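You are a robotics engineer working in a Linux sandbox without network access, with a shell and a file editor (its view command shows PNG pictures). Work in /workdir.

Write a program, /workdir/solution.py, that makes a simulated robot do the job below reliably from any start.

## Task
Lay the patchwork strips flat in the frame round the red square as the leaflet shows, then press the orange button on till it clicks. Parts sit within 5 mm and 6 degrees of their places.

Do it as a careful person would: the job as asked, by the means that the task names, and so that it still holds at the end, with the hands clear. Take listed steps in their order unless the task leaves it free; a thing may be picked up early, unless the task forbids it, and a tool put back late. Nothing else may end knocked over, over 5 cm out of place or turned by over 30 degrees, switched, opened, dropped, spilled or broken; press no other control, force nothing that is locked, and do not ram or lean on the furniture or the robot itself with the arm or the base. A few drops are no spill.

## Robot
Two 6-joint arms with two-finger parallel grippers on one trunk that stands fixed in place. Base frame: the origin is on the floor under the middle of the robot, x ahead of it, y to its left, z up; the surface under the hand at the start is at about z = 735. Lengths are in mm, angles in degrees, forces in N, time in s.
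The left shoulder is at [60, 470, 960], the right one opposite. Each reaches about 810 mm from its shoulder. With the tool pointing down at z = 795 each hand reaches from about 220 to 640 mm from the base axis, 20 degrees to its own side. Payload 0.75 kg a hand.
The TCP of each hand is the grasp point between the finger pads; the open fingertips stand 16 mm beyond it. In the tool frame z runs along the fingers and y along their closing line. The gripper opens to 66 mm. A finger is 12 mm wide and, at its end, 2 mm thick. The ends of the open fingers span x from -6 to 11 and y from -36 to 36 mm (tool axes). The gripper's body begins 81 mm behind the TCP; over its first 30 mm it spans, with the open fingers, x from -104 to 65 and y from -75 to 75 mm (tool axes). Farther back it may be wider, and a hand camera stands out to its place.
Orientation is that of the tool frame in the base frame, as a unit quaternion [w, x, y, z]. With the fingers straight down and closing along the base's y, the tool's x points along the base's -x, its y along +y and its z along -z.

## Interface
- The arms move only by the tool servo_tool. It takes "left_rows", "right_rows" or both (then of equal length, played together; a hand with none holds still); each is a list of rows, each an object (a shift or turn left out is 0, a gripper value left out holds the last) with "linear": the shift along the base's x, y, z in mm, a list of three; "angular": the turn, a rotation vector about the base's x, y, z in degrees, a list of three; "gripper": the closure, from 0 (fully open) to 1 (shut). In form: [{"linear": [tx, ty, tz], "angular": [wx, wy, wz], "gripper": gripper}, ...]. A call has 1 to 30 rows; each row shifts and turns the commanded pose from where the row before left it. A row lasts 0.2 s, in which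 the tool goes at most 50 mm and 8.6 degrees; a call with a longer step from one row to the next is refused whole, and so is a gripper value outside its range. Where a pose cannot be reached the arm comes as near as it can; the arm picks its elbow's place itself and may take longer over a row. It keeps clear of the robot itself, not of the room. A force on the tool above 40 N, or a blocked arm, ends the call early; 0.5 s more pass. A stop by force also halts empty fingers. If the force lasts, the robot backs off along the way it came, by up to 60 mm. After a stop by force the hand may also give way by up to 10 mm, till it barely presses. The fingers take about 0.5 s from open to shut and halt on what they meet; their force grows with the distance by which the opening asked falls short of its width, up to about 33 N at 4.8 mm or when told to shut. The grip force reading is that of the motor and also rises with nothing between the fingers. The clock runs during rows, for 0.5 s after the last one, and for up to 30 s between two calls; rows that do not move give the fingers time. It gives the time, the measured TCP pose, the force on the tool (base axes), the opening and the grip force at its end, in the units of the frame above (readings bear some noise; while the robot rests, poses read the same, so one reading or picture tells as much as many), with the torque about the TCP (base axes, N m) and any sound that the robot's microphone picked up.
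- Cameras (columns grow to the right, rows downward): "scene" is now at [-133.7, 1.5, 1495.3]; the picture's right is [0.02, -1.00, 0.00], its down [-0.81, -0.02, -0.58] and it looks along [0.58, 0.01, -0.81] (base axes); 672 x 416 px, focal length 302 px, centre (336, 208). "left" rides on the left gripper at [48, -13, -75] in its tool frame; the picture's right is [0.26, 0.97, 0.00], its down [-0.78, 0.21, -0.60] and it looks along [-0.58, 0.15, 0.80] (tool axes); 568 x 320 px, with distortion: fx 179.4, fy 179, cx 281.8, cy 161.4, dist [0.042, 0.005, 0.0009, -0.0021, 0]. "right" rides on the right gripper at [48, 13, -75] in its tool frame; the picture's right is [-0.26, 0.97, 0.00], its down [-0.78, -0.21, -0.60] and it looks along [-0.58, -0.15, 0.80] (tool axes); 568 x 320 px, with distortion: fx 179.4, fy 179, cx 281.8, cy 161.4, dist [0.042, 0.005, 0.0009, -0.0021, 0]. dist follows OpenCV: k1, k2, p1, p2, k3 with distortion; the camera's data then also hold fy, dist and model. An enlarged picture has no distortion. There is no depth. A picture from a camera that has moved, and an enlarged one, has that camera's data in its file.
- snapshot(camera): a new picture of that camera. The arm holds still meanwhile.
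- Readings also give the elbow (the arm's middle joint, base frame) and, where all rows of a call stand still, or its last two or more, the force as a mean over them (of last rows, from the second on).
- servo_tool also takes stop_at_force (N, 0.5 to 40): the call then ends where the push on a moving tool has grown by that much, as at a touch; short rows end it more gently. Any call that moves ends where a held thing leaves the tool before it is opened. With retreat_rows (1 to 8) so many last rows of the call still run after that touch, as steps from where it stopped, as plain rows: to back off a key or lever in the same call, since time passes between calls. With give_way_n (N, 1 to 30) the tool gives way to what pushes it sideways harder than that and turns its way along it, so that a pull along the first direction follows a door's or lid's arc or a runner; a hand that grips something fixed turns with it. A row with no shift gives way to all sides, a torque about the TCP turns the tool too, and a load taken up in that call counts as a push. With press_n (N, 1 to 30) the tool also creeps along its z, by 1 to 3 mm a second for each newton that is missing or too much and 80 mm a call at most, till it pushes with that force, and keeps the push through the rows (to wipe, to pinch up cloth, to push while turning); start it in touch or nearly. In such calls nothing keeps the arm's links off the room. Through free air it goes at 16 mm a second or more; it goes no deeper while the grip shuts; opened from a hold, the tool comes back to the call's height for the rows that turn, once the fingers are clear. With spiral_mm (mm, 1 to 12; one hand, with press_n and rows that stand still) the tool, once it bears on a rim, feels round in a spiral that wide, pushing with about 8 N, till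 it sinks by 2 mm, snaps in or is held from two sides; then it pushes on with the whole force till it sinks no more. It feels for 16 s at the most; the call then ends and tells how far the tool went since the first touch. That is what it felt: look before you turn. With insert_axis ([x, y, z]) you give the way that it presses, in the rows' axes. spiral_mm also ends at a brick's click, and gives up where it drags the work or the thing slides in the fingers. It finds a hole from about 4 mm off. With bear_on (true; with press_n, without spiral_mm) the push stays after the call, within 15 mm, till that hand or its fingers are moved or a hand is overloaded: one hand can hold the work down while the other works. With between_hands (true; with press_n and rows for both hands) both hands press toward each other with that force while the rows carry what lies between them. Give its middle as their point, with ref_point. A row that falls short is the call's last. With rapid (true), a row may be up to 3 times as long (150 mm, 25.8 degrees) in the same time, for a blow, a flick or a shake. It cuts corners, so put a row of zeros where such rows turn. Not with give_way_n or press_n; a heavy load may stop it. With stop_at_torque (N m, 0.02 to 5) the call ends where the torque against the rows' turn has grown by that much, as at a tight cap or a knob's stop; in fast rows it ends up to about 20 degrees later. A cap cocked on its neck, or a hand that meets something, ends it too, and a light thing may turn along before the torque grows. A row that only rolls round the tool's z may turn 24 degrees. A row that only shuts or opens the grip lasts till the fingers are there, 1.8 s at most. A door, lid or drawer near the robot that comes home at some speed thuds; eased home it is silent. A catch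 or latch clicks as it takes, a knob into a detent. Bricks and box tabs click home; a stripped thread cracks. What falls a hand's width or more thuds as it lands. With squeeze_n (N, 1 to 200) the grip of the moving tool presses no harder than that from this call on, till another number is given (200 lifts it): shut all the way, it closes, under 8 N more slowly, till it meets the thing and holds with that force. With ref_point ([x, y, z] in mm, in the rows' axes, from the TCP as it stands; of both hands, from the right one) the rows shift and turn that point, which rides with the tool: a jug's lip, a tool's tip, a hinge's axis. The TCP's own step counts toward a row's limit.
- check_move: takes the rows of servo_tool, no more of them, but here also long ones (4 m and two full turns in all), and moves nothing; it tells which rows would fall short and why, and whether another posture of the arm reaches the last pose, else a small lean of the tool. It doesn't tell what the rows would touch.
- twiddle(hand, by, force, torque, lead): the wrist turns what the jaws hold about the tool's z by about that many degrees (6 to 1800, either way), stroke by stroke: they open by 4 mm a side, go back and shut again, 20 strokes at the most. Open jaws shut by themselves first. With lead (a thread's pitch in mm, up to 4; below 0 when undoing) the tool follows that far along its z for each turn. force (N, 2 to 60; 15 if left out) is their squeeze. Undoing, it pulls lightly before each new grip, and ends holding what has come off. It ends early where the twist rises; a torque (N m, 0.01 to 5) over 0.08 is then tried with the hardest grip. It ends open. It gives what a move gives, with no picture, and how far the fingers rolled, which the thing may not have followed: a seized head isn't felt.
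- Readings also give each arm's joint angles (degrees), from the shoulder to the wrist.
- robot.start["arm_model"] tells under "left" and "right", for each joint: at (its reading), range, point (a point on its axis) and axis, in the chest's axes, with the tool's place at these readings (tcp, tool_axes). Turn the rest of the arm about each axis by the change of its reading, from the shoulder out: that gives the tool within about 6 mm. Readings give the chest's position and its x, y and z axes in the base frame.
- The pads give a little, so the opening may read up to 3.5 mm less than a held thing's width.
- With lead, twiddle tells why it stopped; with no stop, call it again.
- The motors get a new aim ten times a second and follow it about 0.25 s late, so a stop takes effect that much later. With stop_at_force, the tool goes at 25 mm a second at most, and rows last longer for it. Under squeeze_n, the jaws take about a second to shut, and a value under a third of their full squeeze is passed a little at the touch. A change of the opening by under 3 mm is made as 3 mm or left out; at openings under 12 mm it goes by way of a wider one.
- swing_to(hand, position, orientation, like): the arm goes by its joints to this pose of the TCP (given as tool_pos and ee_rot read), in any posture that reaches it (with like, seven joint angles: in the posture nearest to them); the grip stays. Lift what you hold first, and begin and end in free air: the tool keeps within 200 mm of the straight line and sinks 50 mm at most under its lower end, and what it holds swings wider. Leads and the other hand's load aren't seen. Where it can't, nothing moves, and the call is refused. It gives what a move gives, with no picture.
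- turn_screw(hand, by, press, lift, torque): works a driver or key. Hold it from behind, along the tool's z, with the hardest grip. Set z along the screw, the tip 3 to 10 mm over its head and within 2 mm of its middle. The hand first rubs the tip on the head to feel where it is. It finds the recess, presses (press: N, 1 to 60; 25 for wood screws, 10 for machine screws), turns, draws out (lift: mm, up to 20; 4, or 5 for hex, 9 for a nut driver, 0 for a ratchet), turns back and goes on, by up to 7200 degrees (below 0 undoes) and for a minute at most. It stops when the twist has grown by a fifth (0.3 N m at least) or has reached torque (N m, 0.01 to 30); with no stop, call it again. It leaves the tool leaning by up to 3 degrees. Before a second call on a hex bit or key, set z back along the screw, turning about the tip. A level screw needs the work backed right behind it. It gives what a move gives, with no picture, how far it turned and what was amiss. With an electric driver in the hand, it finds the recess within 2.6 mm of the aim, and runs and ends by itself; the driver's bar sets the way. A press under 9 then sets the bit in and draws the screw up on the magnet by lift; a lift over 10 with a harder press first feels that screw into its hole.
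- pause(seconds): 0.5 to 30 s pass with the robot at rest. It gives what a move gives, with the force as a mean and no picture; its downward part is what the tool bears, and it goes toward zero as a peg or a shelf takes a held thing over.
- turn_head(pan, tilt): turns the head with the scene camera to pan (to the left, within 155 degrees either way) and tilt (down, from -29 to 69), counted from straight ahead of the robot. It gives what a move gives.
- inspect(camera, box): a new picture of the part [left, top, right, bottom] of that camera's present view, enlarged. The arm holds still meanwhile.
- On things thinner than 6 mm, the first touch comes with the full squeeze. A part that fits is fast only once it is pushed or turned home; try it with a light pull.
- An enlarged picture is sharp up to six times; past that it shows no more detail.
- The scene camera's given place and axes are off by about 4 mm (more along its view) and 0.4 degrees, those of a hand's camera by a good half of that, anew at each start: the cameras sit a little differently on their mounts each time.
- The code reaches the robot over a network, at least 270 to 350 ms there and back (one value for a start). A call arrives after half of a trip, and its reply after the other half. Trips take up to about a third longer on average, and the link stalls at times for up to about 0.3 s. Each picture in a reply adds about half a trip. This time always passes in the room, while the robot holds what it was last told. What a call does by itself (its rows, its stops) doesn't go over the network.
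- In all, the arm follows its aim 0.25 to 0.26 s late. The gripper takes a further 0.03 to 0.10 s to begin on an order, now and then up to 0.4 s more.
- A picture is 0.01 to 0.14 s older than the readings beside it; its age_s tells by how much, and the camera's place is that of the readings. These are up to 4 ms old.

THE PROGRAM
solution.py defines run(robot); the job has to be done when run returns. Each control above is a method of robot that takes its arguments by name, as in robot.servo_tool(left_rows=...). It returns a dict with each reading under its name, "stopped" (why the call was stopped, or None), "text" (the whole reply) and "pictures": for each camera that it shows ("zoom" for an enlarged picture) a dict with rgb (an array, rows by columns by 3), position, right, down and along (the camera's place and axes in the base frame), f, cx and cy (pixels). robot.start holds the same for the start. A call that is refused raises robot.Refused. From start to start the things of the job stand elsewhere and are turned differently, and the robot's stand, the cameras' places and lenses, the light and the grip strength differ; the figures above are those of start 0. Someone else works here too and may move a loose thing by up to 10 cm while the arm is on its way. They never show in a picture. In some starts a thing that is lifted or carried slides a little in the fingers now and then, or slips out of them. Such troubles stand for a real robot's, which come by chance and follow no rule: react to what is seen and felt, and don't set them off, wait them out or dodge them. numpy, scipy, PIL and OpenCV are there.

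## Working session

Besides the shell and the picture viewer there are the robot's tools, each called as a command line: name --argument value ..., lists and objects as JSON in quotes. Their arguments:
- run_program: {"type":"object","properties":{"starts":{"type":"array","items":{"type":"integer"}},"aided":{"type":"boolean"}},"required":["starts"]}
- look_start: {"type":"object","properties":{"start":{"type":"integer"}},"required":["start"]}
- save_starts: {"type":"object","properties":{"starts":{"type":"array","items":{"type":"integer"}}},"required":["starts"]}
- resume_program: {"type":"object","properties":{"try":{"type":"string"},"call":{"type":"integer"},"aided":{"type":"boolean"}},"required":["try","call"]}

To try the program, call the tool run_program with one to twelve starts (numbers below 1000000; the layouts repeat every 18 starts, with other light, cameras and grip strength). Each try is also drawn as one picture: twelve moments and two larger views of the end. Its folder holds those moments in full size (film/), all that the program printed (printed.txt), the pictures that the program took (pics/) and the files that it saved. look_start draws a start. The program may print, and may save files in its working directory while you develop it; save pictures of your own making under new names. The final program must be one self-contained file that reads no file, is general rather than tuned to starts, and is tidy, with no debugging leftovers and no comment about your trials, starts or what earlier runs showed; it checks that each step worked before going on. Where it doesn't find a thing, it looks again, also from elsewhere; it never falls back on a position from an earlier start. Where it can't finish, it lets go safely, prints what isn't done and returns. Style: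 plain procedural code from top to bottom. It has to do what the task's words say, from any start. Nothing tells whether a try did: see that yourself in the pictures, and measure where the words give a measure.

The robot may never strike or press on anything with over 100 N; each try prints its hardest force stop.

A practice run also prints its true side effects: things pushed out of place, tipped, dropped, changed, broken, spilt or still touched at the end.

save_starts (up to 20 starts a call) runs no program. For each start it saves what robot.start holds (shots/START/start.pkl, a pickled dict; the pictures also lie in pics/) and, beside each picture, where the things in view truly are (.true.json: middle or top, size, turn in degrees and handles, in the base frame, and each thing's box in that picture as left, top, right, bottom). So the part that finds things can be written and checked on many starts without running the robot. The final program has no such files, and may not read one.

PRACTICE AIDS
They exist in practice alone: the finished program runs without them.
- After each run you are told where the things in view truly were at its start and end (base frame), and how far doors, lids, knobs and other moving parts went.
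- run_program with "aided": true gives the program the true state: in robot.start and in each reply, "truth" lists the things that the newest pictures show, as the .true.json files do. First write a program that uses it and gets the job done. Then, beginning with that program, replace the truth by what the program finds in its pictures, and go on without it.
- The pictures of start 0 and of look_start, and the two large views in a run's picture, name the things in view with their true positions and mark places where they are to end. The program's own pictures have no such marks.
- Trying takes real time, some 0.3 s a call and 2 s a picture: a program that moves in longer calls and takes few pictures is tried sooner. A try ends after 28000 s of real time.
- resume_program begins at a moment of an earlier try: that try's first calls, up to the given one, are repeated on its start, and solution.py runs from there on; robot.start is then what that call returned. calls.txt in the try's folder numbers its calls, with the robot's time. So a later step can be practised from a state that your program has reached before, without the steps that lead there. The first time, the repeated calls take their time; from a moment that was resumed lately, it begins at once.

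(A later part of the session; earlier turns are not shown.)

```bash
cd /workdir && cat src/e_look.py src/h_task.py
```

```text
# ---------------------------------------------------------------- keeping track of the table and the hands


def arm_cover(arm):
    """The gripper and forearm, as a body that hides things from the scene camera."""
    tool, q = true_pose(arm), joint_angles(arm, arm["read"])
    forearm = apply(inverse(turn(z=q[3]) @ turn(y=q[4]) @ turn(z=q[5]) @ shift(z=HAND)),
                    corners([-30, -35, -FOREARM], [30, 35, 20]))
    solids = [convex(points, 3.0, shortest=999) for points in [forearm, *(corners(*box) for box in GRIPPER_BOXES)]]
    return [{"name": "arm", "pose": tool, "solids": solids},
            {"name": "fingers", "pose": tool, "solids": finger_solids(arm["opening"], 1.5)}]


def zoom(job, point, factor):
    """An enlarged picture of the scene round a point."""
    scene = job["scene"]
    size = np.array(scene["rgb"].shape[1::-1])
    half = size / 2 / factor
    middle = np.clip(project(scene, point), half, size - half)
    reply = job["robot"].inspect(camera="scene", box=np.r_[middle - half, middle + half].astype(int).tolist())
    covers = [cover for arm in job["arms"] for cover in arm_cover(arm)]
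    return dict(as_view(reply["pictures"]["zoom"]), pose=scene["pose"], grey=scene["grey"], covers=covers)


def hand_view(job, arm):
    """A picture of the hand's camera, placed where the hand is thought to be."""
    view = as_view(job["robot"].snapshot(camera=arm["name"])["pictures"][arm["name"]])
    arm["read"] = view["pose"] @ inverse(arm["given camera"])
    tool = true_pose(arm)
    if arm["held"]:
        arm["held"]["pose"] = tool @ arm["grip"]
    view.update(pose=tool @ arm["camera"], covers=arm_cover(arm)[1:])
    grey = mat_grey(view, job["bodies"])
    arm["grey"] = view["grey"] = arm["grey"] if grey is None else grey
    return view


def fingertips(arm, pose):
    return {"name": "fingers", "colour": "grey", "pose": pose, "solids": fingertip_solids(arm["opening"])}


def place_of(bodies, piece):
    return bodies["frame"]["pose"] @ piece["place"]


def in_frame(bodies, piece):
    return piece["pose"] is not None and beyond(bodies["frame"], OUTER, piece["pose"][:3, 3]) < 0


def move_frame(job, pose):
    """Notes a new pose of the frame, and takes along what lies in it."""
    bodies = job["bodies"]
    change = pose @ inverse(bodies["frame"]["pose"])
    for piece in pieces(bodies):
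        if in_frame(bodies, piece) and all(arm["held"] is not piece for arm in job["arms"]):
            piece["pose"] = change @ piece["pose"]
    bodies["frame"]["pose"] = pose


def track_frame(job, view, least):
    """Follows a small shift of the frame, and returns the share of its edges that agree."""
    bodies, frame = job["bodies"], job["bodies"]["frame"]
    origin, spread = frame["pose"][:3, 3], flat_spread(7, 1.5)
    # The frame's edges are faint and look alike; the laid pieces tell which is which.
    meant = [dict(body, pose=place_of(bodies, body)) if body["laid"] else body for body in located(bodies)]
    links = [(view, body, spread) for body in meant if body is frame or body["laid"]]
    rough = about(origin, spread @ fit_edges(links, meant, origin)[0])
    fit = fit_body([moved_view(view, inverse(rough))], frame, located(bodies), flat_spread(1.0, 0.4))
    note("    frame", twist_between(frame["pose"], rough @ fit["pose"])[[0, 1, 5]], fit["support"])  # dev
    unmoved = np.linalg.norm(twist_between(frame["pose"], rough @ fit["pose"])) < 2.5
    if fit["support"] < least * (0.78 if unmoved else 1):
        raise Setback("the frame is not where it was")
    move_frame(job, rough @ fit["pose"])
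    return fit["support"]


def rigour(job):
    """A factor on how well pictures must agree: when setback follows setback, it is the view that is poor."""
    return 0.9 ** max(job["setbacks"] - 1, 0)


def take_look(job, arm):
    """Pictures from the hand's camera and of the hand from the scene camera."""
    frame = job["bodies"]["frame"]
    near = hand_view(job, arm)
    tool = true_pose(arm)
    at_frame = beyond(frame, OUTER, tool[:3, 3]) < 15
    far = zoom(job, frame["pose"][:3, 3] + 20 * Z if at_frame else tool[:3, 3] - 25 * Z, 4.8)
    if at_frame:
        track_frame(job, far, 0.78 * rigour(job) * frame["usual support"])
    return {"near": near, "far": far, "read": arm["read"], "fingers": fingertips(arm, tool)}


def fit_hand(job, arm, doubt, piece, look):
    """The pose of the hand, and of a piece that it holds or is near, that agrees best with the pictures."""
    bodies, near, far, tool = job["bodies"], look["near"], look["far"], look["fingers"]["pose"]
    origin = tool[:3, 3]
    hand, still = doubt * np.diag([2, 2, 2, 0.7, 0.7, 0.7]), np.zeros((6, 6))
    guesses = [(tool, still, 0)] if not piece else ways_to_sit(arm) if arm["held"] else ways_to_lie(bodies, piece)
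    marks = [(near, body, np.c_[-hand, still]) for body in located(bodies, but=piece) if body["sure"]]
    marks.append((dict(far, covers=far["covers"][::2]), look["fingers"], np.c_[hand, still]))
    if piece and not arm["held"] and near_place(bodies, piece, -1):
        # The arm hides much of the frame, so what lies there is taken from the last picture without it.
        far = job["close"]
    dev_case(job, arm, piece, doubt, look, far, guesses)  # dev
    fits = []
    for pose, spread, favour in guesses:
        own = np.c_[hand if arm["held"] else still, recentred(spread, pose, origin)]
        links = [(near, dict(piece, pose=pose), own - np.c_[hand, still]),
                 (far, dict(piece, pose=pose), own)] if piece else []
        unknowns, trusts = fit_edges(marks + links, located(bodies), origin)
        if arm["held"] and not len(trusts[-1]):
            # One picture alone is weak evidence of a slide.
            favour *= 1.8
        fits.append({"tool": moved(tool, hand @ unknowns[:6]), "pose": about(origin, own @ unknowns) @ pose,
                     "marks": support(trusts[:len(marks)]), "support": support(trusts[-2:]), "favour": favour,
                     "many marks": sum(map(len, trusts[:len(marks)])) > 20})
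        fits[-1].update(trusts=trusts, guess=len(fits) - 1)  # dev
    best = max(fits, key=lambda fit: fit["support"] + 0.5 * fit["marks"] + fit["favour"])
    dev_look(job, arm, piece, look, far, fits, best, len(marks))  # dev
    return dict(best, views=[moved_view(near, best["tool"] @ inverse(tool)), far])


def locate_hand(job, arm, doubt, piece=None, look=None):
    """Finds out where the hand truly is, and with it a piece; if the table does not fit, it searches more widely."""
    look = look or take_look(job, arm)
    fit = fit_hand(job, arm, doubt, piece, look)
    if fit["many marks"] and fit["marks"] < 0.65 * arm["usual support"]:
        wide = fit_hand(job, arm, 3.7, piece, look)
        note("  WIDE", fit["marks"], wide["marks"])  # dev
        if wide["marks"] > fit["marks"] + 0.08:
            fit = wide
    if piece and fit["support"] < 0.3:
        piece["stale"] = True
        piece["misses"].append(piece["pose"][:3, 3])
        raise Setback(f"the {piece['name']} is not where it should be")
    agreement = fit["marks"] if fit["many marks"] or not piece else max(fit["marks"], fit["support"])
    if agreement < 0.6 * rigour(job) * arm["usual support"]:
        raise Setback("the table does not look as it did")
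    arm["sightings"].append((look["read"], twist_between(look["read"], fit["tool"])))
    return fit


def calibrate(job, arm):
    """Learns how the camera sits on the hand by the outline of the fingers, then where the hand truly is."""
    links = []
    for x, y, height, opening in ((0, 400, 200, 66), (-60, 300, 140, 45), (-40, 200, 110, 30)):
        above = job["bodies"]["mat"]["pose"] @ shift(x, y * arm["side"], height)
        travel(job, arm, above @ turn(z=-50 * arm["side"]) @ DOWN, opening)
        view = dict(hand_view(job, arm), pose=arm["camera"], covers=[])
        links.append((view, fingertips(arm, np.eye(4)), -2.5 * np.eye(6, 3)))
    unknowns, trusts = fit_edges(links, [], 0 * X)
    note("mount", 2.5 * unknowns, support(trusts))  # dev
    arm["camera"] = shift(*2.5 * unknowns) @ arm["camera"]
    for doubt in (3.5, 2.0, 3.5, 2.0):
        agreement = locate_hand(job, arm, doubt)["marks"]
        if agreement > 0.45 and doubt < 3:
            arm["usual support"] = agreement
            return
    arm["sightings"].clear()
    raise Setback(f"the {arm['name']} hand's camera does not show the table as expected")


def roll_of(pose):
    return np.degrees(np.arctan2(pose[2, 1], pose[2, 2]))


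def resting(piece):
    """The piece's pose without its roll about its own length."""
    return piece["pose"] @ turn(x=-roll_of(piece["pose"]))


def flat_pose(bodies, piece, pose):
    x, y, _ = pose[:3, 3]
    return shift(x, y, ground_height(bodies, piece, pose[:3, 3]) + piece["size"][2] / 2) @ turn(z=yaw_of(pose))


def rise_of(bodies, piece):
    """How far the piece's corners are, at most, from where they would be if it lay flat."""
    flat = flat_pose(bodies, piece, piece["pose"])
    return abs(corners_of(piece, piece["pose"]) - corners_of(piece, flat))[:, 2].max()


def rolled(flat, angle):
    """A strip's pose once it has rolled from lying flat onto an edge or onto its side."""
    height = abs(turn(x=angle)[2, 1:3]) @ [WIDTH, THICK]
    return flat @ shift(z=(height - THICK) / 2) @ turn(x=angle)


def ways_to_lie(bodies, piece):
    """How a piece may lie, as (pose, spread, favour): aslant, flat or on its side; by its place also propped up."""
    pose, length = piece["pose"], piece["size"][0]
    flat, is_strip = flat_pose(bodies, piece, pose), piece["turns"] == 2
    firm = own_spread(flat, [2, 2, 0.6], [2, 0, 0.5 + 100 / length])
    loose = own_spread(resting(piece), [3, 3, 3.5], [10, min(8, 400 / length), 1 + 150 / length])
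    ways = [(pose, loose, 0)] + [(pose @ turn(x=90), loose, -0.02)] * (is_strip and not piece["sure"])
    at_place = near_place(bodies, piece, -1)
    if not at_place and not lies_level(bodies, piece, flat):
        return ways + [(leaning_pose(bodies, piece, pose), 0.5 * loose, 0.1)]
    ways += [(flat, firm, 0.17)] + [(rolled(flat, 90), firm, 0.04)] * is_strip
    if is_strip and at_place:
        at_wall = piece["ring"] == len(RINGS)
        lift = WALL - FLOOR - 1.5 if at_wall else THICK
        ways += [(flat @ shift(z=lift / 2) @ turn(y=end * np.degrees(lift / length)), firm, 0.12) for end in (-1, 1)]
        aside, angle = (2 * Z, 30) if at_wall else (3 * place_of(bodies, piece)[:3, 1], 50)
        ways += [(rolled(shift(*aside) @ flat, way * angle), 0.6 * loose, 0.04) for way in (-1, 1)]
    return ways


def look_at_lying(job, arm, piece, doubt, look):
    """Finds out from two sides how a piece lies; one that does not seem to lie flat is fitted once more."""
    bodies = job["bodies"]
    for _ in range(2):
        fit = locate_hand(job, arm, doubt, piece, look)
        piece["pose"] = fit["pose"] @ turn(x=180 * (abs(roll_of(fit["pose"])) > 135))
        piece["sure"] = rise_of(bodies, piece) < 3
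        if piece["sure"]:
            piece["pose"] = flat_pose(bodies, piece, piece["pose"])
            break
    snug = near_place(bodies, piece) and fault_of(bodies, piece) < min(3.3 + 0.3 * piece["tries"], 4.8)
    piece["laid"] = piece["sure"] and snug and fit["support"] > 0.45
    return fit


def ways_to_sit(arm):
    """How the held piece may sit in the fingers: about as it was taken, or after a slide."""
    tool, pose = true_pose(arm), arm["held"]["pose"]
    pads = tool @ shift(3, 0, TIP - 3)
    spreads = own_spread(tool, [1.2, 0.6, 0.8], [1, 1, 0.8]), own_spread(tool, [6, 0.6, 2.5], [1, 6, 0.8])
    return [(pose, recentred(spread, pads, pose[:3, 3]), favour) for spread, favour in zip(spreads, (0.14, 0))]


def look_at_held(job, arm, doubt):
    """Finds out where the hand is and how the piece sits in its fingers."""
    fit = locate_hand(job, arm, doubt, arm["held"])
    arm["held"]["pose"], arm["grip"] = fit["pose"], inverse(fit["tool"]) @ fit["pose"]


def table_views(job):
    return [zoom(job, apply(job["bodies"]["mat"]["pose"], [0, y, 0]), 2.6) for y in (305, -305)]


def first_look(job):
    """Finds the mat and the leaflet, and learns the scene camera's true place and colour cast."""
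    robot, bodies = job["robot"], job["bodies"]
    robot.turn_head(pan=0, tilt=50)
    scene = job["scene"] = as_view(robot.snapshot(camera="scene")["pictures"]["scene"])
    views = [zoom(job, np.array([440, y, MAT_Z]), 2.2) for y in (300, -300)]
    plan = plan_view(views)
    grey = np.median(plan["tints"][plan["seen"]], 0)[:2]
    correction, agreement = find_mat([dict(view, grey=grey) for view in views], plan, bodies)
    note("mat", twist_between(scene["pose"], correction @ scene["pose"]), agreement)  # dev
    if agreement < 0.3:
        raise Setback("the mat is not to be seen")
    scene["pose"] = correction @ scene["pose"]
    scene["grey"] = np.mean([mat_grey(view, bodies) for view in views], 0)
    bodies["leaflet"]["pose"] = find_leaflet(plan, bodies)


def has_changed(plan, before, piece):
    """Whether the spot where a piece lay looks different now."""
    spot = (beyond(piece, piece["size"][:2] / 2 + 3, plan["points"]) < 0) & plan["seen"] & before["seen"]
    change = (plan["tints"] - before["tints"])[spot] * [1, 1, 0.5]
    return not spot.any() or np.mean(np.linalg.norm(change, axis=1) > 0.09) > 0.04


def near_place(bodies, piece, upright=0.8):
    """Whether a strip lies about in its place, so that a push will right it, or the square or button is on the pin."""
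    if piece["pose"] is None:
        return False
    off = inverse(place_of(bodies, piece)) @ piece["pose"]
    if piece["turns"] > 2:
        return np.linalg.norm(off[:3, 3]) < 4.5 and off[2, 2] > 0.9
    length = piece["size"][0]
    near = np.linalg.norm(off[:3, 3] / (16 + length / 4 * X)) < 1
    return near and abs(off[0, 0]) > 0.985 - 3 / length and off[2, 2] > upright


def skew_of(bodies, piece):
    """By how many degrees a piece is turned from the way it is to lie."""
    period = 360 / piece["turns"]
    return (yaw_of(piece["pose"]) - yaw_of(place_of(bodies, piece)) + period / 2) % period - period / 2


def misfit(bodies, piece):
    """How far a piece sticks out of its place: outward, at either end, and upward."""
    local = apply(inverse(place_of(bodies, piece)) @ piece["pose"], piece["solids"][0]["points"])
    ways = np.array([Y, X, -X, Z]).T
    return (local @ ways).max(0) - (piece["solids"][0]["points"] @ ways).max(0)


def fault_of(bodies, piece):
    """How badly a piece that is near its place lies there, in millimetres or their worth in degrees."""
    return max(*misfit(bodies, piece), 0.9 * abs(skew_of(bodies, piece)) * piece.get("cloth", False))


def follow_laid(bodies, views, piece):
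    """Follows a shift of a piece that lies in the frame, and tells how well it shows there: 0 if not, 1 if hidden."""
    others, pose, yaw = located(bodies, but=piece), piece["pose"], 0.3 + 50 / piece["size"][0]
    spine = apply(pose, np.linspace([-0.45, 0, 0.5], [0.45, 0, 0.5], 10) * piece["size"])
    if hidden(views[-1]["pose"][:3, 3], spine, others).mean() > 0.45:
        return 1.0
    shifts, agreement = [(flat_spread(1.3, yaw), 0)], 0
    if piece["turns"] == 2 and any(lies_level(bodies, piece, pose @ shift(x)) for x in (-7, 7)):
        shifts.append((own_spread(pose, [6, 1.5, 0], [0, 0, yaw]), 0.02))
    if piece["ring"] < 5:
        shifts.append((own_spread(pose, [10, 7, 0] if piece["ring"] else [1, 1, 0], [0, 0, 5 * yaw]), 0.15))
    for spread, margin in shifts:
        if margin < 0.1 or agreement < 0.65:
            fit = fit_body(views, piece, others, spread)
            fits_in = margin == 0 or lies_level(bodies, piece, fit["pose"]) or margin > 0.1
            better = fit["support"] > max(agreement + margin, 0.33)
            if better and fits_in and tint_error(views, piece, fit["pose"], others) < 1.2:
                piece["pose"], agreement = fit["pose"], fit["support"]
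                if margin > 0.1: note("  wide", piece["name"], fit["support"], twist_between(pose, fit["pose"]), dev_err(piece, fit["pose"]))  # dev
    if len(views) == 1 and agreement < 0.5: note("  weak", piece["name"], agreement)  # dev
    return agreement


def check_laid(views, plan, bodies, piece):
    """Makes sure that a piece still lies by its place, for its neighbours' edges can pass for its own."""
    agreement = follow_laid(bodies, views[:1], piece)
    if agreement == 0:
        piece["pose"] = None
    elif agreement < piece.get("doubted at", 0.88) - 0.08 and piece["turns"] == 2:
        piece["doubted at"] = agreement
        rival = find_piece(views, plan, bodies, piece, located(bodies, but=piece))
        gain = rival["support"] - agreement
        if gain > 0.3 or gain > 0.1 and (rival["sure"] or np.linalg.norm((rival["pose"] - piece["pose"])[:3, 3]) > 32):
            note("  rival", piece["name"], agreement, gain, rival["sure"], (rival["pose"] - piece["pose"])[:3, 3], dev_err(piece, rival["pose"]))  # dev
            piece.update(pose=rival["pose"], sure=rival["sure"], laid=piece["laid"] and rival["sure"])


def look_round(job):
    """Brings the poses of the frame and of all pieces up to date; those not found have none."""
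    bodies, frame = job["bodies"], job["bodies"]["frame"]
    views = table_views(job)
    plan = plan_view(views)
    pose = find_frame(views, plan, bodies)
    frame.update(sure=True, pose=pose if frame["pose"] is None else frame["pose"])
    move_frame(job, pose @ turn(z=90 * round((yaw_of(frame["pose"]) - yaw_of(pose)) / 90)))
    close = job["close"] = zoom(job, pose[:3, 3], 5.2)
    frame["usual support"] = track_frame(job, close, 0.4)
    for piece in pieces(bodies):
        if piece["laid"] and piece["pose"] is None:
            piece.update(pose=place_of(bodies, piece), sure=True)
        stale = piece.pop("stale", None)
        if piece["pose"] is not None and not near_place(bodies, piece):
            if has_changed(plan, job["plan"], piece) if stale is None else stale:
                piece["pose"] = None
    job["plan"] = plan
    search(views, plan, bodies)
    for piece in pieces(bodies)[::-1]:
        if near_place(bodies, piece):
            check_laid([close, *views], plan, bodies, piece)
    search(views, plan, bodies)
    dev_round(job, close)  # dev


def search_for(views, plan, bodies, wanted):
    """Looks for the wanted pieces one after the other, and returns the merits of what is found."""
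    merits = []
    for piece in wanted:
        piece["pose"] = None
    for piece in wanted:
        fits = [find_piece(views, plan, bodies, piece, located(bodies))]
        if piece["tries"] and not fits[0]["sure"]:
            # What has been in a hand may have come to lie on other pieces.
            alike = [body for body in located(bodies) if "size" not in body or body["colour"] == piece["colour"]]
            fits.append(find_piece(views, plan, bodies, piece, alike))
        fit = max(fits, key=lambda fit: fit["merit"])
        piece.update(pose=fit["pose"], sure=fit["sure"], laid=piece["laid"] and (fit["sure"] or fit["pose"] is None))
        merits.append(fit["merit"])
        if fit["pose"] is not None and (piece["tries"] or not fit["sure"] or BOT.n > 12): note("  found", piece["name"], fit["pose"][:3, 3], fit["sure"], fit["support"], np.array(fit["all"]), dev_err(piece, fit["pose"]))  # dev
    return merits


def search(views, plan, bodies):
    """Looks for the pieces whose poses are not known: the long ones first, and the pale ones last."""
    missing = sorted((piece for piece in pieces(bodies) if piece["pose"] is None),
                     key=lambda piece: (piece["colour"] in ("white", "cream"), -piece["size"][0]))
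    found = [dict(piece, merit=merit) for merit, piece in zip(search_for(views, plan, bodies, missing), missing)]
    for colour in TINTS:
        alike = [piece for piece in found[::-1] if piece["colour"] == colour]
        merits = [piece["merit"] for piece in alike]
        # A long strip that is hard to see may have been given the spot of a shorter one of its colour.
        if len(alike) > 1 and min(merits) < 0.9 and min(merits[1:]) < 1.1:
            if sum(search_for(views, plan, bodies, [bodies[piece["name"]] for piece in alike])) < sum(merits):
                for piece in alike:
                    bodies[piece["name"]].update(piece)


def search_from_above(job, piece):
    """Flies the hands' cameras over the table for a piece that the scene camera does not show."""
    bodies = job["bodies"]
    for arm in job["arms"]:
        for x, y in ((-80, 420), (40, 300), (-80, 120)):
            above = bodies["mat"]["pose"] @ shift(x, y * arm["side"], 200)
            travel(job, arm, above @ turn(y=-10) @ DOWN, WIDEST)
            views = locate_hand(job, arm, 2.5)["views"][:1]
            search(views, plan_view(views), bodies)
            if piece["pose"] is not None:
                return
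        travel(job, arm, parking_pose(arm))
    raise Setback(f"the {piece['name']} is nowhere to be seen")

# ---------------------------------------------------------------- the job

MOST_TRIES = 16        # for any one piece, and for the frame
FARTHEST = "yellow 160 mm strip"


def in_place(bodies, piece):
    pinned = piece["turns"] > 2 and bodies["orange button"]["clicked"]
    return pinned or piece["laid"] and near_place(bodies, piece) and fault_of(bodies, piece) < 5


def try_once_more(body):
    body["tries"] += 1
    return body["tries"] <= MOST_TRIES


def next_step(job):
    """Does what the table, as last seen, calls for; false when the job is done or cannot be done."""
    bodies, frame, button = job["bodies"], job["bodies"]["frame"], job["bodies"]["orange button"]
    todo = [piece for piece in pieces(bodies) if not in_place(bodies, piece)]
    begun = any(near_place(bodies, piece) for piece in pieces(bodies))
    goal = frame_goal(bodies)
    draw = (inverse(goal) @ frame["pose"])[0, 3]
    if draw < (40 if begun else 20) or in_place(bodies, bodies[FARTHEST]) or frame["tries"] >= MOST_TRIES / 2:
        goal, draw = frame["pose"], 0
    space = lane(frame["pose"], goal)
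    in_way = [piece for piece in todo[0 if draw else 1:] if piece["pose"] is not None and not near_place(bodies, piece)
              and clearance(corners_of(piece, piece["pose"]), [space]).min() < (6 if draw else -8)]
    # A turned square comes first; of the strips the outermost, for it pushes the others along.
    askew = sorted((piece for piece in todo[::-1] if piece is not button and near_place(bodies, piece)),
                   key=lambda piece: (piece["ring"] > 0, len(piece["pushes"])))
    back = (inverse(frame["pose"]) @ job.get("frame's place", frame["pose"]))[0, 3]
    body = (in_way or [frame] * bool(draw) or askew or todo or [frame if button["clicked"] else button])[0]
    if not try_once_more(body):
        return False
    if body.pop("hemmed in", False) and body["pose"] is not None and not near_place(bodies, body):
        shove(job, body)
    elif in_way:
        move_piece(job, body, goal, [space])
    elif draw:
        job.setdefault("frame's place", frame["pose"])
        slide_frame(job, -draw)
    elif askew and (body["sure"] or body["ring"] == len(RINGS)) and body["tries"] % 6:
        (push_home if body["ring"] else square_up)(job, body)
    elif todo and body["pose"] is None:
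        body["tries"] += 3
        search_from_above(job, body)
    elif todo:
        move_piece(job, body, goal, [])
    elif not button["clicked"]:
        press_home(job, button)
    elif back > 15 and overhang(bodies) < OVERHANG + 7 and not frame.get("stuck"):
        slide_frame(job, back)
    else:
        return False
    return True


def run(robot):
    arms = [make_arm(robot, "left", 1), make_arm(robot, "right", -1)]
    job = {"robot": robot, "bodies": make_bodies(), "arms": arms, "setbacks": 0}
    bodies = job["bodies"]
    DEV["job"] = job  # dev
    busy = True
    while busy and job["setbacks"] < 15:
        try:
            if bodies["leaflet"]["pose"] is None:
                for arm in arms:
                    follow(arm, line(arm["read"], parking_pose(arm), 40))
                first_look(job)
            for arm in arms:
                withdraw(job, arm)
            look_round(job)
            for arm in arms:
                if not arm["sightings"]:
                    calibrate(job, arm)
                    withdraw(job, arm)
            busy, job["setbacks"] = next_step(job), 0
        except (Setback, robot.Refused) as setback:
            print("Looking again:", setback)
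            note("SETBACK", setback)  # dev
            job["setbacks"] += 1

    for arm in arms:
        try:
            withdraw(job, arm)
        except (Setback, robot.Refused) as setback:
            print(f"The {arm['name']} arm could not withdraw:", setback)

    left = [piece["name"] for piece in pieces(bodies) if not in_place(bodies, piece)]
    if left:
        print("Not done. Not in place:", ", ".join(left))
    elif not bodies["orange button"]["clicked"]:
        print("Not done: the button has not clicked.")
    else:
        print("Done: the strips lie in the frame and the button has clicked on.")
```

```bash
cd /workdir && cat src/f_plan.py src/g_hands.py
```

```text
# ---------------------------------------------------------------- choosing grips and resting spots

HIGH_GRIP = 7.0        # a strip is laid held this far down its sides, so the fingers stay above its neighbours
DEEP_GRIP = 11.5
REGRIP = 3.0           # what it costs to set a piece down on the way, against awkward grips
TIPPED = 40.0          # a strip let go at this roll falls flat
WORK_X = 410.0         # how far ahead both hands reach all of the frame
OVERHANG = 16.0        # by which the frame may stand out over the mat's edge, its feet still on the mat


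def grips_on(piece):
    """Ways to hold a piece: tool poses in its axes, whether they are fit for laying it, and their costs."""
    length, _, thick = piece["size"]
    strip = piece["turns"] == 2
    grips = []
    for depth in (HIGH_GRIP, DEEP_GRIP) if strip else (min(DEEP_GRIP, thick - 3.5),):
        room = min(length / 2 - 12, 36 if depth == HIGH_GRIP else 72) * strip
        for lean in range(-35, 50, 7):
            pose = turn(y=-lean) @ DOWN
            pads = apply(pose, [3, 0, TIP - 3])[0]
            lowest = apply(pose, finger_points(0, [0]))[..., 2].min()
            for along in np.unique(np.clip(np.arange(-72, 73, 12), -room, room)):
                cost = 0.5 * (lean / 25) ** 2 + 0.5 * (along / 28) ** 2 + lean / 100
                cost = 4 * cost if not strip else 0.6 * cost - 0.3 if depth == DEEP_GRIP else cost
                for yaw in np.arange(0, 360, 360 / piece["turns"]):
                    grips.append((turn(z=yaw) @ shift(along - pads, 0, thick / 2 - depth - lowest) @ pose,
                                  depth == HIGH_GRIP or not strip, cost))
    return [np.array(column) for column in zip(*grips)]


def pose_cost(arm, poses, opening=0.0, obstacles=()):
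    """How awkward each of an array of tool poses is for the arm, and how tight; infinite if impossible."""
    error = np.mean([twist for _, twist in arm["sightings"]], 0)
    worst = np.maximum(*(strain(arm, shift(z=hover) @ moved(poses, -error)) for hover in (0, 35)))
    possible = worst < 1.15
    cost = np.where(possible, worst ** 2 + 3 * worst ** 6, np.inf)
    if len(obstacles) and possible.any():
        points, bulk = points_at(poses[possible], gripper_points(opening)), gripper_points(opening)[:, 2] < -50
        fixed = [body for body in obstacles if body["name"] in ("mat", "leaflet")]
        room = np.minimum(clearance(points, obstacles), points[..., 2] - TABLE_Z) - 8 * bulk
        tight = (np.maximum(3 - room.min(-1), 0) / 2.5) ** 2
        cost[possible] += np.where(clearance(points[:, bulk], fixed).min(-1) < 8, np.inf, tight)
    return cost


def opening_for(piece):
    return piece["size"][1] + (13 if piece["sure"] and piece["turns"] == 2 else 18)


def overhang(bodies):
    return OUTER - MAT[0] / 2 - (inverse(bodies["mat"]["pose"]) @ bodies["frame"]["pose"])[0, 3]


def frame_goal(bodies):
    """Where the frame is to be drawn to for the work, as near as the mat allows."""
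    frame = bodies["frame"]["pose"]
    return frame @ shift(-np.clip(frame[0, 3] - WORK_X, 0, max(OVERHANG - overhang(bodies), 0)))


def lane(start, end):
    """The space that the frame sweeps between two poses."""
    box = corners([-OUTER, -OUTER, -10], [OUTER, OUTER, 40])
    solid = convex(np.r_[apply(start, box), apply(end, box)], shortest=999)
    return {"name": "lane", "pose": np.eye(4), "solids": [solid]}


def spots_on_work(bodies, piece):
    """Poses on top of the laid pieces and clear of the pin, where a piece can go from one hand to the other."""
    top = bodies["frame"]["pose"] @ shift(z=FLOOR + THICK + piece["size"][2] / 2)
    spots = np.array([top @ turn(z=yaw) @ shift(along, aside + piece["size"][1] / 2)
                      for yaw in range(0, 360, 30) for along in (-20, 0, 20) for aside in (15, 35)])
    laid = [other for other in located(bodies, but=piece) if other.get("laid")]
    return spots[clearance(points_at(spots, corners([-18, -8, -14], [18, 8, -13])), laid).max(1) < 1]


def free_spots(bodies, piece, keep_clear, random):
    """Poses at which the piece could lie flat with room round it, and how unwelcome each is."""
    mat, count = bodies["mat"], 30000
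    local = random.uniform([-MAT[0] / 2, -MAT[1] / 2 - 100, 0], [MAT[0] / 2 + 60, MAT[1] / 2 + 100, 0], (count, 3))
    spots = as_poses(np.c_[apply(mat["pose"], local), random.uniform(0, 180, count), np.zeros((count, 2))]) @ DOWN
    half = piece["size"] / 2
    ends = points_at(spots, corners(-half, half)[::2])
    edge = beyond(mat, MAT / 2, ends)
    on_mat, on_table = edge.max(1) < -8, (edge.min(1) > 15) & (edge.max(1) < 110)
    on_mat &= beyond(bodies["frame"], OUTER, spots[:, :3, 3]) > 0
    on_table &= beyond(mat, MAT / 2, spots[:, :3, 3]) > 25
    spots[:, 2, 3] = np.where(on_mat, MAT_Z, TABLE_Z) + half[2]
    brink = apply(inverse(mat["pose"]), ends)[..., 0].min(1) + MAT[0] / 2
    usable = (on_mat | on_table) & (brink > 8)
    spots, cost = spots[usable], (1.0 * on_table + 0.5 * ramp(brink, 50, 0))[usable]
    spine = points_at(spots, np.linspace(-1, 1, int(half[0] / 8) + 1)[:, None] * (half[0] - half[1]) * X)
    room = clearance(spine, [b for b in located(bodies, but=piece) if b is not mat] + keep_clear).min(1)
    room = np.minimum(room, clearance(spine, [bodies["leaflet"]]).min(1) - 35) - 1.3 * half[1]
    spots, cost = spots[room > 15], (cost + ramp(room, 28, 12))[room > 15]
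    # Only spots near the middle are in reach of both hands, so more of those are kept.
    kept = np.argsort((30 + abs(spots[:, 1, 3])) ** 2 * random.random(len(spots)))[:300]
    extra = spots_on_work(bodies, piece) if piece["sure"] and not keep_clear else spots[:0]
    spots, cost = np.r_[spots[kept], extra], np.r_[cost[kept], np.full(len(extra), 1.2)]
    for earlier in piece["rests"]:
        cost += 6 * ramp(np.linalg.norm(spots[:, :3, 3] - earlier, axis=1), 50, 20)
    return spots, cost


def on_side(piece):
    return piece.get("felt on side", piece["turns"] == 2 and abs(roll_of(piece["pose"])) > 50)


def quarter_roll(bodies, piece):
    """For a strip on its side, its roll by which it has tipped away from the mat's nearest edge; else 0."""
    sides = beyond(bodies["mat"], MAT / 2, apply(resting(piece), [Y, -Y]))
    return 0 if not on_side(piece) else -90 if sides[0] > sides[1] else 90


def plan_move(job, piece, frame_pose, keep_clear):
    """The first move on the best way of a piece to its place; with spaces to keep clear, a move out of them."""
    bodies, arms = job["bodies"], job["arms"]
    others, opening = located(bodies, but=piece), opening_for(piece)
    grips, fit_to_lay, grip_cost = grips_on(piece)
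    flips = np.array([turn(z=yaw) for yaw in np.arange(0, 360, 360 / piece["turns"])])[:, None]
    roll = quarter_roll(bodies, piece)
    flat, random = piece["sure"] and not roll, np.random.default_rng(piece["tries"])

    # The fingers may also come down aslant: the piece rolls square to them as they shut.
    slants = np.array([0, -8, 8, -16, 16, -24, 24])
    takes = np.array([turn(x=slant) @ grips for slant in slants])
    take = np.array([pose_cost(arm, resting(piece) @ takes, opening, others) for arm in arms])
    blocked = take - np.array([pose_cost(arm, resting(piece) @ takes).clip(0, 99) for arm in arms]) > 4
    # After tries that failed, chance has a say, so that the same one is not repeated.
    take += (slants[:, None] / 12) ** 2 + grip_cost + 0.5 * max(piece["tries"] - 2, 0) * random.random(take.shape)
    if piece["turns"] == 2:
        take[:, 1 if piece["sure"] or roll else 0:, fit_to_lay] = np.inf
        take[:, :, ~fit_to_lay] += 2 * bool(roll)
    place = frame_pose @ piece["place"]
    lay = np.array([pose_cost(arm, shift(z=5) @ place @ flips @ grips, opening, [bodies["mat"], bodies["leaflet"]])
                    for arm in arms])
    lay += np.array([1.5 * piece["hands"].count(arm["name"]) for arm in arms])[:, None, None]
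    lay[:, :, ~fit_to_lay | (points_at(grips, gripper_points(0)[48:])[..., 2].min(1) < 22)] = np.inf

    options = []
    direct = take[:, 0] + lay.min(1) + 20 * blocked[:, 0] + (0 if flat and not keep_clear else np.inf)
    a, g = np.unravel_index(direct.argmin(), direct.shape)
    options.append((direct[a, g], a, g, "frame", piece["place"] @ flips[lay[a, :, g].argmin(), 0]))
    if direct.min() > REGRIP:
        spots, spot_cost = free_spots(bodies, piece, keep_clear, random)
        there = np.array([pose_cost(arm, spots[:, None] @ grips) for arm in arms]) + grip_cost
        onward = lay.min(1)[:, None]
        for _ in range(3):
            rest = spot_cost + REGRIP + (there + onward).min((0, 2))
            down = (there - grip_cost + rest[:, None]).min(1, initial=np.inf)
            down = down.reshape(len(arms), -1, len(flips)).min(2).repeat(len(flips), 1)
            onward = np.minimum(onward, down[:, None])
        rest = np.minimum(rest, 50) + np.linalg.norm(spots[:, :3, 3] - piece["pose"][:3, 3], axis=1) / 400
        tipped = shift(z=4) @ turn(x=TIPPED * np.sign(roll)) if roll else np.eye(4)
        ends = spots[:, None] @ flips[:, 0] @ tipped
        for a, arm in enumerate(arms):
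            chosen = np.argsort(take[a].min(0))[:np.isfinite(take[a].min(0)).sum()]
            tools = ends[:, :, None] @ turn(x=-roll) @ grips[chosen]
            total = take[a].min(0)[chosen] + rest[:, None, None] + np.zeros(tools.shape[:3])
            best = np.unravel_index(np.argsort(total + pose_cost(arm, tools), axis=None)[:1500], total.shape)
            totals = total[best] + pose_cost(arm, tools[best], opening, others)
            options += [(cost, a, chosen[k], "mat", inverse(bodies["mat"]["pose"]) @ ends[n, f])
                        for cost, n, f, k in sorted(zip(totals, *best))[:1]]
    cost, a, g, base, end = min(options, key=lambda option: option[0])
    note("PLAN", piece["name"], arms[a]["name"], base, "cost", cost, "direct", direct.min(), "grip", as_numbers(grips[g])[[0, 3, 4]], "slant", slants[take[a, :, g].argmin()], "roll", roll, (bodies[base]["pose"] @ end)[:2, 3])  # dev
    if np.isinf(cost):
        raise Setback(f"the {piece['name']} is out of reach")
    slant = take[a, :, g].argmin() * (base == "mat")
    return {"arm": arms[a], "take": takes[slant, g], "roll": roll, "base": bodies[base], "end": end}

# ---------------------------------------------------------------- handling the pieces

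CARRY_Z = MAT_Z + PIN_TOP + 15    # the underside of what is carried


def lowest_point(arm, tool):
    """The height of the fingers' ends, or of the underside of what they hold."""
    points = corners_of(arm["held"], arm["grip"]) if arm["held"] else finger_points(arm["opening"], [0])
    return apply(tool, points)[..., 2].min()


def raised(arm, tool, least=0.0):
    """The tool pose lifted to where it can travel, and by least at any rate."""
    return shift(z=max(CARRY_Z - lowest_point(arm, tool), least)) @ tool


def lift_hand(arm, least):
    """Raises the hand to where it can travel, as far as the arm will go."""
    goal = shift(z=max(CARRY_Z - lowest_point(arm, true_pose(arm)), least)) @ arm["read"]
    for _ in range(3):
        follow(arm, line(arm["read"], goal, 9))
        if goal[2, 3] - arm["read"][2, 3] < 8:
            return


def holds_something(arm):
    return arm["held"] is not None and arm["opening"] > 8


def fingers_round(bodies, piece, plan, highest):
    """The tool pose for a take; beside other things the fingers may have to come down off centre, or stop short."""
    take, opening = resting(piece) @ plan["take"], plan["arm"]["opening"]
    play = opening / 2 - abs(corners_of(piece, inverse(take) @ piece["pose"])[:, 1]).max() - 3
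    top = corners_of(piece, inverse(resting(piece)) @ piece["pose"])[:, 2].max()
    depth = top - apply(plan["take"], finger_points(0, [0]))[..., 2].min()
    tools = np.array([shift(*share * play * take[:2, 1], lift) @ take
                      for lift in np.arange(0, min(highest, depth - 2.4), 0.5) for share in (0, -0.5, 0.5, -1, 1)])
    fingers = np.array([finger_points(width, [0, 0.1, 0.2]) for width in (opening, WIDTH)]).reshape(-1, 3)
    room = clearance(points_at(tools, fingers), located(bodies, but=piece)).min(1)
    if room.max() < 0.7:
        note("  ROOM", room.max())  # dev
        piece["hemmed in"] = True
        if room.max() < -1.5 and piece["tries"] % 3:
            raise Setback(f"there is no room for the fingers at the {piece['name']}")
        room = clearance(points_at(tools, fingers), [bodies["mat"]]).min(1)
    return tools[np.argmax(room >= 0.7)]


def reach_for(job, piece, plan):
    """Brings the open fingers down round a piece, looking twice on the way whether it lies as planned."""
    arm, bodies = plan["arm"], job["bodies"]
    to_lay, planned, seemed_flat = plan["base"] is bodies["frame"], resting(piece), piece["sure"]
    travel(job, arm, raised(arm, planned @ plan["take"], 35), opening_for(piece) + 14)
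    for doubt in (2.0, 0.7):
        fit = look_at_lying(job, arm, piece, doubt, take_look(job, arm))
        turned = np.linalg.norm(twist_between(planned, resting(piece))[3:])
        easier = piece["laid"] or piece["sure"] and fit["support"] > 0.7 and not seemed_flat and piece["tries"] % 3
        if turned > 15 or quarter_roll(bodies, piece) != plan["roll"] or easier or to_lay and not piece["sure"]:
            raise Setback(f"the {piece['name']} lies otherwise than it seemed")
        if doubt > 1:
            go_straight(arm, shift(z=19) @ resting(piece) @ plan["take"], within=3, opening=opening_for(piece))
    tool = fingers_round(bodies, piece, plan, 2 if to_lay else 9)
    piece["stale"] = True
    go_straight(arm, tool, step=5, within=1.5 if to_lay or piece["turns"] > 2 else 2.5)


def take_up(job, piece, plan):
    arm, bodies = plan["arm"], job["bodies"]
    reach_for(job, piece, plan)
    set_fingers(arm, 0)
    narrow = arm["opening"] < WIDTH - 2.1
    if piece["turns"] == 2 and arm["opening"] > THICK - 3 and narrow != bool(plan["roll"]):
        piece["felt on side"] = narrow
        set_fingers(arm, opening_for(piece))
        raise Setback(f"the {piece['name']} feels otherwise than it looked")
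    piece.pop("felt on side", None)

    # The fingers centre the piece and square it up; only its place and pitch between them stay as they were.
    spin = turn(z=yaw_of(plan["take"] @ turn(z=90)) - 90)
    grip = inverse(true_pose(arm)) @ resting(piece) @ spin
    along = unit(grip[:3, 0] * [1, 0, 1])
    grip[:3] = np.c_[along, Y, np.cross(along, Y), grip[:3, 3] * [1, 0, 1]]
    arm.update(held=piece, grip=grip @ inverse(spin) @ turn(x=plan["roll"]))
    arm["refuge"] = piece["pose"] if plan["base"] is bodies["frame"] else plan["base"]["pose"] @ plan["end"]
    note("  shut", arm["opening"], "depth", corners_of(piece, piece["pose"])[:, 2].max() - apply(true_pose(arm), finger_points(20, [0]))[..., 2].min())  # dev
    piece.update(sure=False, laid=False)
    lift_hand(arm, 20)
    if not holds_something(arm):
        raise Setback(f"the {piece['name']} is not in the fingers")
    piece["hemmed in"] = False
    piece.pop("doubted at", None)


def tool_for(arm, plan, offset):
    """The tool pose that brings the held piece to its end, shifted by offset."""
    return shift(*offset) @ plan["base"]["pose"] @ plan["end"] @ inverse(arm["grip"])


def carry(job, plan, offset):
    arm = plan["arm"]
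    travel(job, arm, raised(arm, tool_for(arm, plan, offset), 20))
    if not holds_something(arm):
        raise Setback(f"the {arm['held']['name']} slipped out")
    look_at_held(job, arm, 2.0)


def release(arm, gap=10.0):
    piece = arm["held"]
    piece["pose"] = true_pose(arm) @ arm["grip"]
    arm["held"] = None
    set_fingers(arm, arm["opening"] + gap)


def set_aside(job, piece, plan):
    """Sets the held piece down on a free spot; a strip that lay on its side is let go so that it falls flat."""
    arm = plan["arm"]
    carry(job, plan, 0 * Z)
    go_straight(arm, tool_for(arm, plan, 12 * Z), within=3)
    look_at_held(job, arm, 0.7)
    go_straight(arm, tool_for(arm, plan, (-2.5 if plan["roll"] else 0.5) * Z), step=4, free=False)
    dev_step(job, arm, piece, "down")  # dev
    release(arm)
    piece["rests"].append(piece["pose"][:3, 3])
    if plan["roll"]:
        back = -unit(true_pose(arm)[:3, 2] * [1, 1, 0])
        go_straight(arm, shift(*20 * back + 2 * Z) @ true_pose(arm), step=5, free=False)
        piece["pose"] = flat_pose(job["bodies"], piece, piece["pose"]) @ shift(y=6 * np.sign(plan["roll"]))


def height_left(arm, plan):
    return (true_pose(arm) - tool_for(arm, plan, 0 * Z))[2, 3]


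def lay_strip(job, piece, plan):
    """Lowers the held strip outside its place, slides it up against the others and lets it go."""
    arm, at_wall = plan["arm"], piece["ring"] == len(RINGS)
    gap = min((6 if at_wall else 11) + 1.5 * piece["tries"], 18)
    carry(job, plan, gap * place_of(job["bodies"], piece)[:3, 1])
    along, outward = place_of(job["bodies"], piece)[:3, :2].T
    # An end that is to lie against the frame's wall is kept a little away from it.
    ease = at_wall * inverse(piece["place"])[0, 3] / 6 * along
    go_straight(arm, tool_for(arm, plan, ease + gap * outward + (THICK + 4) * Z), within=2.5)
    look_at_held(job, arm, 0.7)
    fingers = apply(tool_for(arm, plan, 0 * Z), finger_points(WIDTH, [0]))[..., 2].min()
    height = np.clip(MAT_Z + FLOOR + THICK + 2 - fingers, WALL - FLOOR + 1 if at_wall else 6, 11)
    go_straight(arm, tool_for(arm, plan, ease + gap * outward + height * Z), step=4, within=1.7)
    dev_step(job, arm, piece, "low %.1f" % height)  # dev
    if height_left(arm, plan) > height + 3:
        raise Setback(f"the {piece['name']} has come down on something")
    go_straight(arm, tool_for(arm, plan, ease - 3.5 * outward + height * Z), step=2, free=False)
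    dev_step(job, arm, piece, "snug")  # dev
    stopped_at = twist_between(tool_for(arm, plan, 0 * Z), true_pose(arm))[:3] @ outward
    slack = np.clip(stopped_at, -1.5, 0.5) if at_wall else np.clip(stopped_at + 0.8, -0.7, 2)
    go_straight(arm, tool_for(arm, plan, ease + slack * outward + (height - 1) * Z), within=1.7, free=False)
    dev_step(job, arm, piece, "easy")  # dev
    release(arm, 6)
    dev_step(job, arm, piece, "free")  # dev
    piece["pose"] = place_of(job["bodies"], piece)


def find_pin(job, piece, plan):
    """Lowers the held square or button till the pin is in its hole; misses are followed by tries round about."""
    arm, is_square = plan["arm"], piece["ring"] == 0
    clear = PIN_TOP - piece["place"][2, 3] + piece["size"][2] / 2
    for attempt in range(8):
        spot = apply(turn(z=137 * attempt), 1.3 * np.sqrt(attempt) * X)
        go_straight(arm, tool_for(arm, plan, spot + (clear + 6) * Z), step=5, within=3)
        look_at_held(job, arm, 0.7)
        line_up(arm, tool_for(arm, plan, spot + (clear - 2) * Z))
        dev_step(job, arm, piece, "over")  # dev
        bear_down(arm, 13)
        dev_step(job, arm, piece, "on")  # dev
        if is_square:
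            go_straight(arm, shift(z=-10) @ true_pose(arm), step=2, free=False)
        if arm["clicks"] or height_left(arm, plan) < clear - (7 if is_square else 3):
            return
        go_straight(arm, shift(z=7) @ true_pose(arm), step=3, free=False)
    raise Setback(f"the {piece['name']} does not go onto the pin")


def press_till_click(arm, button):
    for force in (14, 19, 24, 29):
        if not arm["clicks"]:
            bear_down(arm, force)
            note("PRESS", force, arm["clicks"], arm["read"][:3, 3])  # dev
    button["clicked"] = arm["clicks"] > 0


def fit_on_pin(job, piece, plan):
    arm = plan["arm"]
    carry(job, plan, 0 * Z)
    arm["clicks"] = 0
    find_pin(job, piece, plan)
    if piece["ring"] == 0:
        go_straight(arm, shift(z=-height_left(arm, plan)) @ true_pose(arm), step=2, free=False)
    else:
        press_till_click(arm, piece)
    dev_step(job, arm, piece, "home")  # dev
    release(arm)
    piece["pose"] = place_of(job["bodies"], piece)


def withdraw(job, arm):
    """Puts down what the hand still holds, and takes the arm out of the scene camera's way."""
    if holds_something(arm) and "refuge" in arm:
        back = arm.pop("refuge") @ inverse(arm["grip"])
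        lift_hand(arm, 5)
        travel(job, arm, raised(arm, back, 20))
        go_straight(arm, shift(z=2) @ back, step=5, free=False)
    elif holds_something(arm):
        below = leaning_pose(job["bodies"], arm["held"], true_pose(arm) @ arm["grip"])
        fall = (below - true_pose(arm) @ arm["grip"])[2, 3] + 3
        follow(arm, line(arm["read"], shift(z=fall) @ arm["read"], 4), free=False)
    elif arm["held"]:
        arm["held"]["pose"], arm["held"] = None, None
    if arm["held"]:
        release(arm)
    if np.linalg.norm(twist_between(arm["read"], parking_pose(arm))[:3]) > 50:
        lift_hand(arm, 15)
        travel(job, arm, parking_pose(arm))


def look_after(job, arm, piece):
    """Lifts the hand off a piece, and looks how it and its neighbours in the frame have come to lie."""
    bodies, frame = job["bodies"], job["bodies"]["frame"]
    piece.update(sure=False, laid=False)
    lift_hand(arm, 15)
    set_fingers(arm, 55)
    look, at_place = take_look(job, arm), near_place(bodies, piece, -1)
    if at_place:
        withdraw(job, arm)
        job["close"] = zoom(job, frame["pose"][:3, 3], 5.2)
        track_frame(job, job["close"], 0.85 * frame["usual support"])
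    fit = look_at_lying(job, arm, piece, 0.7, look)
    piece["stale"] = fit["support"] < 0.6
    for other in pieces(bodies)[::-1]:
        if at_place and other is not piece and near_place(bodies, other):
            follow_laid(bodies, fit["views"], other)
    note("AFTER", piece["name"], piece["laid"], misfit(bodies, piece) if at_place else piece["sure"], fit["support"])  # dev


def move_piece(job, piece, frame_pose, keep_clear):
    plan = plan_move(job, piece, frame_pose, keep_clear)
    take_up(job, piece, plan)
    if plan["base"] is job["bodies"]["mat"]:
        set_aside(job, piece, plan)
    else:
        piece["hands"].append(plan["arm"]["name"])
        (lay_strip if piece["turns"] == 2 else fit_on_pin)(job, piece, plan)
    look_after(job, plan["arm"], piece)


def stances_at_edge(opening, depth):
    """Tool poses with the fingers' ends so deep against an edge that runs along y, to push it along x."""
    stances = []
    for yaw in range(0, 360, 180 if opening else 45):
        for lean in range(-36, 43, 6):
            pose = turn(z=yaw) @ turn(y=-lean) @ DOWN
            fingers = apply(pose, finger_points(opening, np.linspace(0, 0.4, 15))).reshape(-1, 3)
            lowest = fingers[:, 2].min()
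            front = fingers[fingers[:, 2] < lowest + max(depth - 1.5, 0.3), 0].max()
            stances.append(shift(-front, 0, -depth - lowest) @ pose)
    return np.array(stances)


def stand_by(job, edge, opening, depth, first, last):
    """Brings the handier arm's fingers to an edge in the frame's axes, for a stroke between two offsets from it.

    Returns the arm and its pose at the end of the stroke.
    """
    bodies, frame = job["bodies"], job["bodies"]["frame"]
    strokes = edge @ np.array([shift(*first), shift(*last)]) @ stances_at_edge(opening, depth)[:, None]
    leans = np.degrees(np.arccos(-strokes[:, 0, 2, 2].clip(-1, 1)))
    costs = np.array([pose_cost(arm, frame["pose"] @ strokes[:, 0], opening, located(bodies))
                      + pose_cost(arm, frame["pose"] @ strokes[:, 1], opening, [bodies["mat"], bodies["leaflet"]])
                      for arm in job["arms"]]) + (leans / 25) ** 2
    if np.isinf(costs.min()):
        raise Setback("out of reach")
    a, k = np.unravel_index(costs.argmin(), costs.shape)
    arm, (start, end) = job["arms"][a], strokes[k]
    note("STAND", arm["name"], as_numbers(frame["pose"] @ end), costs.min())  # dev
    travel(job, arm, raised(arm, frame["pose"] @ start, 20), opening)
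    locate_hand(job, arm, 2.0)
    go_straight(arm, shift(z=14) @ frame["pose"] @ start, within=2.5)
    locate_hand(job, arm, 0.7)
    go_straight(arm, frame["pose"] @ start, step=5, within=1.7)
    return arm, frame["pose"] @ end


def slide_frame(job, distance):
    """Draws the frame nearer, or pushes it away, by its near wall with two spread fingers."""
    frame = job["bodies"]["frame"]
    edge, depth = (shift(-OUTER, 0, WALL), 9) if distance > 0 else (shift(-INNER, 0, WALL) @ turn(z=180), 6.5)
    note("SLIDE", distance)  # dev
    arm, end = stand_by(job, edge, WIDEST, depth, -5 * X, abs(distance) * X)
    error = error_near(arm, arm["read"])
    # The drag holds the fingers back, and on a pull it would lift them over the wall; their aim allows for that.
    against = shift(9, 0, 0) if distance > 0 else shift(-10, 0, -6)
    frame["stuck"] = True
    follow(arm, [against @ pose for pose in line(arm["read"], moved(end, -error), 5)], free=False)
    frame["stuck"] = False
    note("      slid", twist_between(moved(end, -error), arm["read"]), arm["force"])  # dev
    arm["sightings"].append((arm["read"], error))
    go_straight(arm, shift(*-4 * np.sign(distance) * frame["pose"][:3, 0] + 2 * Z) @ true_pose(arm), step=2)
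    move_frame(job, frame["pose"] @ shift(distance))


def push_home(job, piece):
    """Pushes a strip that sticks out of its place by its side or its end, or presses down what stands proud."""
    bodies, (length, width, thick) = job["bodies"], piece["size"]
    out = misfit(bodies, piece)
    tipped = (inverse(place_of(bodies, piece)) @ piece["pose"])[0, 2]
    side = np.argmax(np.r_[out[:3], 2.5])
    if [side] == piece["pushes"][-1:] == [3] and not piece["sure"]:
        # What pressing has not brought down hangs on the frame's wall, by its raised end or by its side.
        side = 0 if abs(tipped) * length < 3 else 1 if tipped < 0 else 2
    piece["pushes"].append(side)
    note("PUSH", piece["name"], side, out)  # dev
    if side == 3:
        edge = piece["place"] @ shift(np.clip(-15 * tipped, -0.3, 0.3) * length, 0, thick / 2)
        arm, end = stand_by(job, edge, 0, 0, (out[3] + 5) * Z, -7 * Z)
    else:
        edge = piece["place"] @ turn(z=(-90, 180, 0)[side]) @ shift(-(length if side else width) / 2, 0, thick / 2)
        opening, back = 0 if side else min(length - 20, WIDEST), max(out[side], 1) + 6
        neighbours = [other for other in pieces(bodies) if other is not piece and near_place(bodies, other)]
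        # Strips that lie where the fingers would go pass the push on.
        while clearance(apply(bodies["frame"]["pose"] @ edge, [-back - 2, 0, -thick / 2]), neighbours) < 0:
            edge = edge @ shift(-WIDTH)
        depth = 9 if inverse(edge)[0, 3] < INNER - 30 else 5 if piece["sure"] else 3.5
        arm, end = stand_by(job, edge, opening, depth, -back * X, (0.7 if side else 3.5) * X)
    start = true_pose(arm)
    dev_step(job, arm, piece, "ready")  # dev
    go_straight(arm, end, step=2, free=False)
    dev_step(job, arm, piece, "pushed")  # dev
    go_straight(arm, start, step=4, free=False)
    piece["pose"] = place_of(bodies, piece)
    look_after(job, arm, piece)


def square_up(job, square):
    """Turns the red square straight on its pin, with the fingers' ends pressed on two of its corners."""
    bodies = job["bodies"]
    skew = skew_of(bodies, square)
    note("SQUARE", skew)  # dev
    diagonal = square["place"] @ turn(z=skew + 45 - 90 * (square["tries"] % 2)) @ shift(3, 0, THICK / 2)
    arm, end = stand_by(job, diagonal, 38, 0, 5 * Z, -7 * Z)
    back = about(bodies["frame"]["pose"][:3, 3], np.r_[0 * Z, -skew * Z])
    for pose in (end, back @ end):
        go_straight(arm, pose, step=2, free=False)
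        dev_step(job, arm, square, "turned")  # dev
    square["pose"] = about(square["pose"][:3, 3], np.r_[0 * Z, -0.7 * skew * Z]) @ square["pose"]
    look_after(job, arm, square)


def shove(job, piece):
    """Pushes a piece that is hemmed in from behind, till there is room beside its front end."""
    bodies, (length, width, thick) = job["bodies"], piece["size"]
    others, random, options = located(bodies, but=piece), np.random.default_rng(piece["tries"]), []
    for yaw in np.arange(0, 360, 360 / piece["turns"]):
        edge = resting(piece) @ turn(z=yaw) @ shift(-length / 2, 0, thick / 2)
        edge = shift(*edge[:3, 3]) @ turn(z=yaw_of(edge))
        behind = clearance(apply(edge, corners([-9, -5, -7], [-4, 5, -6])), others).min()
        chance = 0.4 * piece["tries"] * random.random()
        for front in length + np.arange(20, 160, 10):
            ahead = apply(edge, np.mgrid[length:front:5, -0.3 * width:0.3 * width:3j, -7:-6].reshape(3, -1).T)
            beside = clearance(apply(edge, corners([front - 28, -width, -7], [front, width, -6])), others).min()
            brink = apply(inverse(bodies["mat"]["pose"]), ahead)[:, 0].min() + MAT[0] / 2
            cost = 4 * ramp(behind, 1, -3) + 3 * ramp(beside, 2, -3) + (clearance(ahead, others) < 0).sum() / 4
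            options.append((cost + 20 * ramp(brink, 15, 0) + front / 60 + chance, edge, front - length))
    _, edge, distance = min(options, key=lambda option: option[0])
    note("SHOVE", piece["name"], edge[:3, 0], distance)  # dev
    arm, end = stand_by(job, inverse(bodies["frame"]["pose"]) @ edge, 0, 7, -8 * X, distance * X)
    piece["stale"] = True
    go_straight(arm, end, step=4, free=False)
    go_straight(arm, shift(*-4 * edge[:3, 0]) @ true_pose(arm), step=2, free=False)


def press_home(job, button):
    """Presses with shut fingers on the button that sits on the pin but has not clicked."""
    arm, end = stand_by(job, button["place"] @ shift(z=button["size"][2] / 2), 0, 0, 11 * Z, 2 * Z)
    line_up(arm, end)
    arm["clicks"] = 0
    press_till_click(arm, button)
    look_after(job, arm, button)
```

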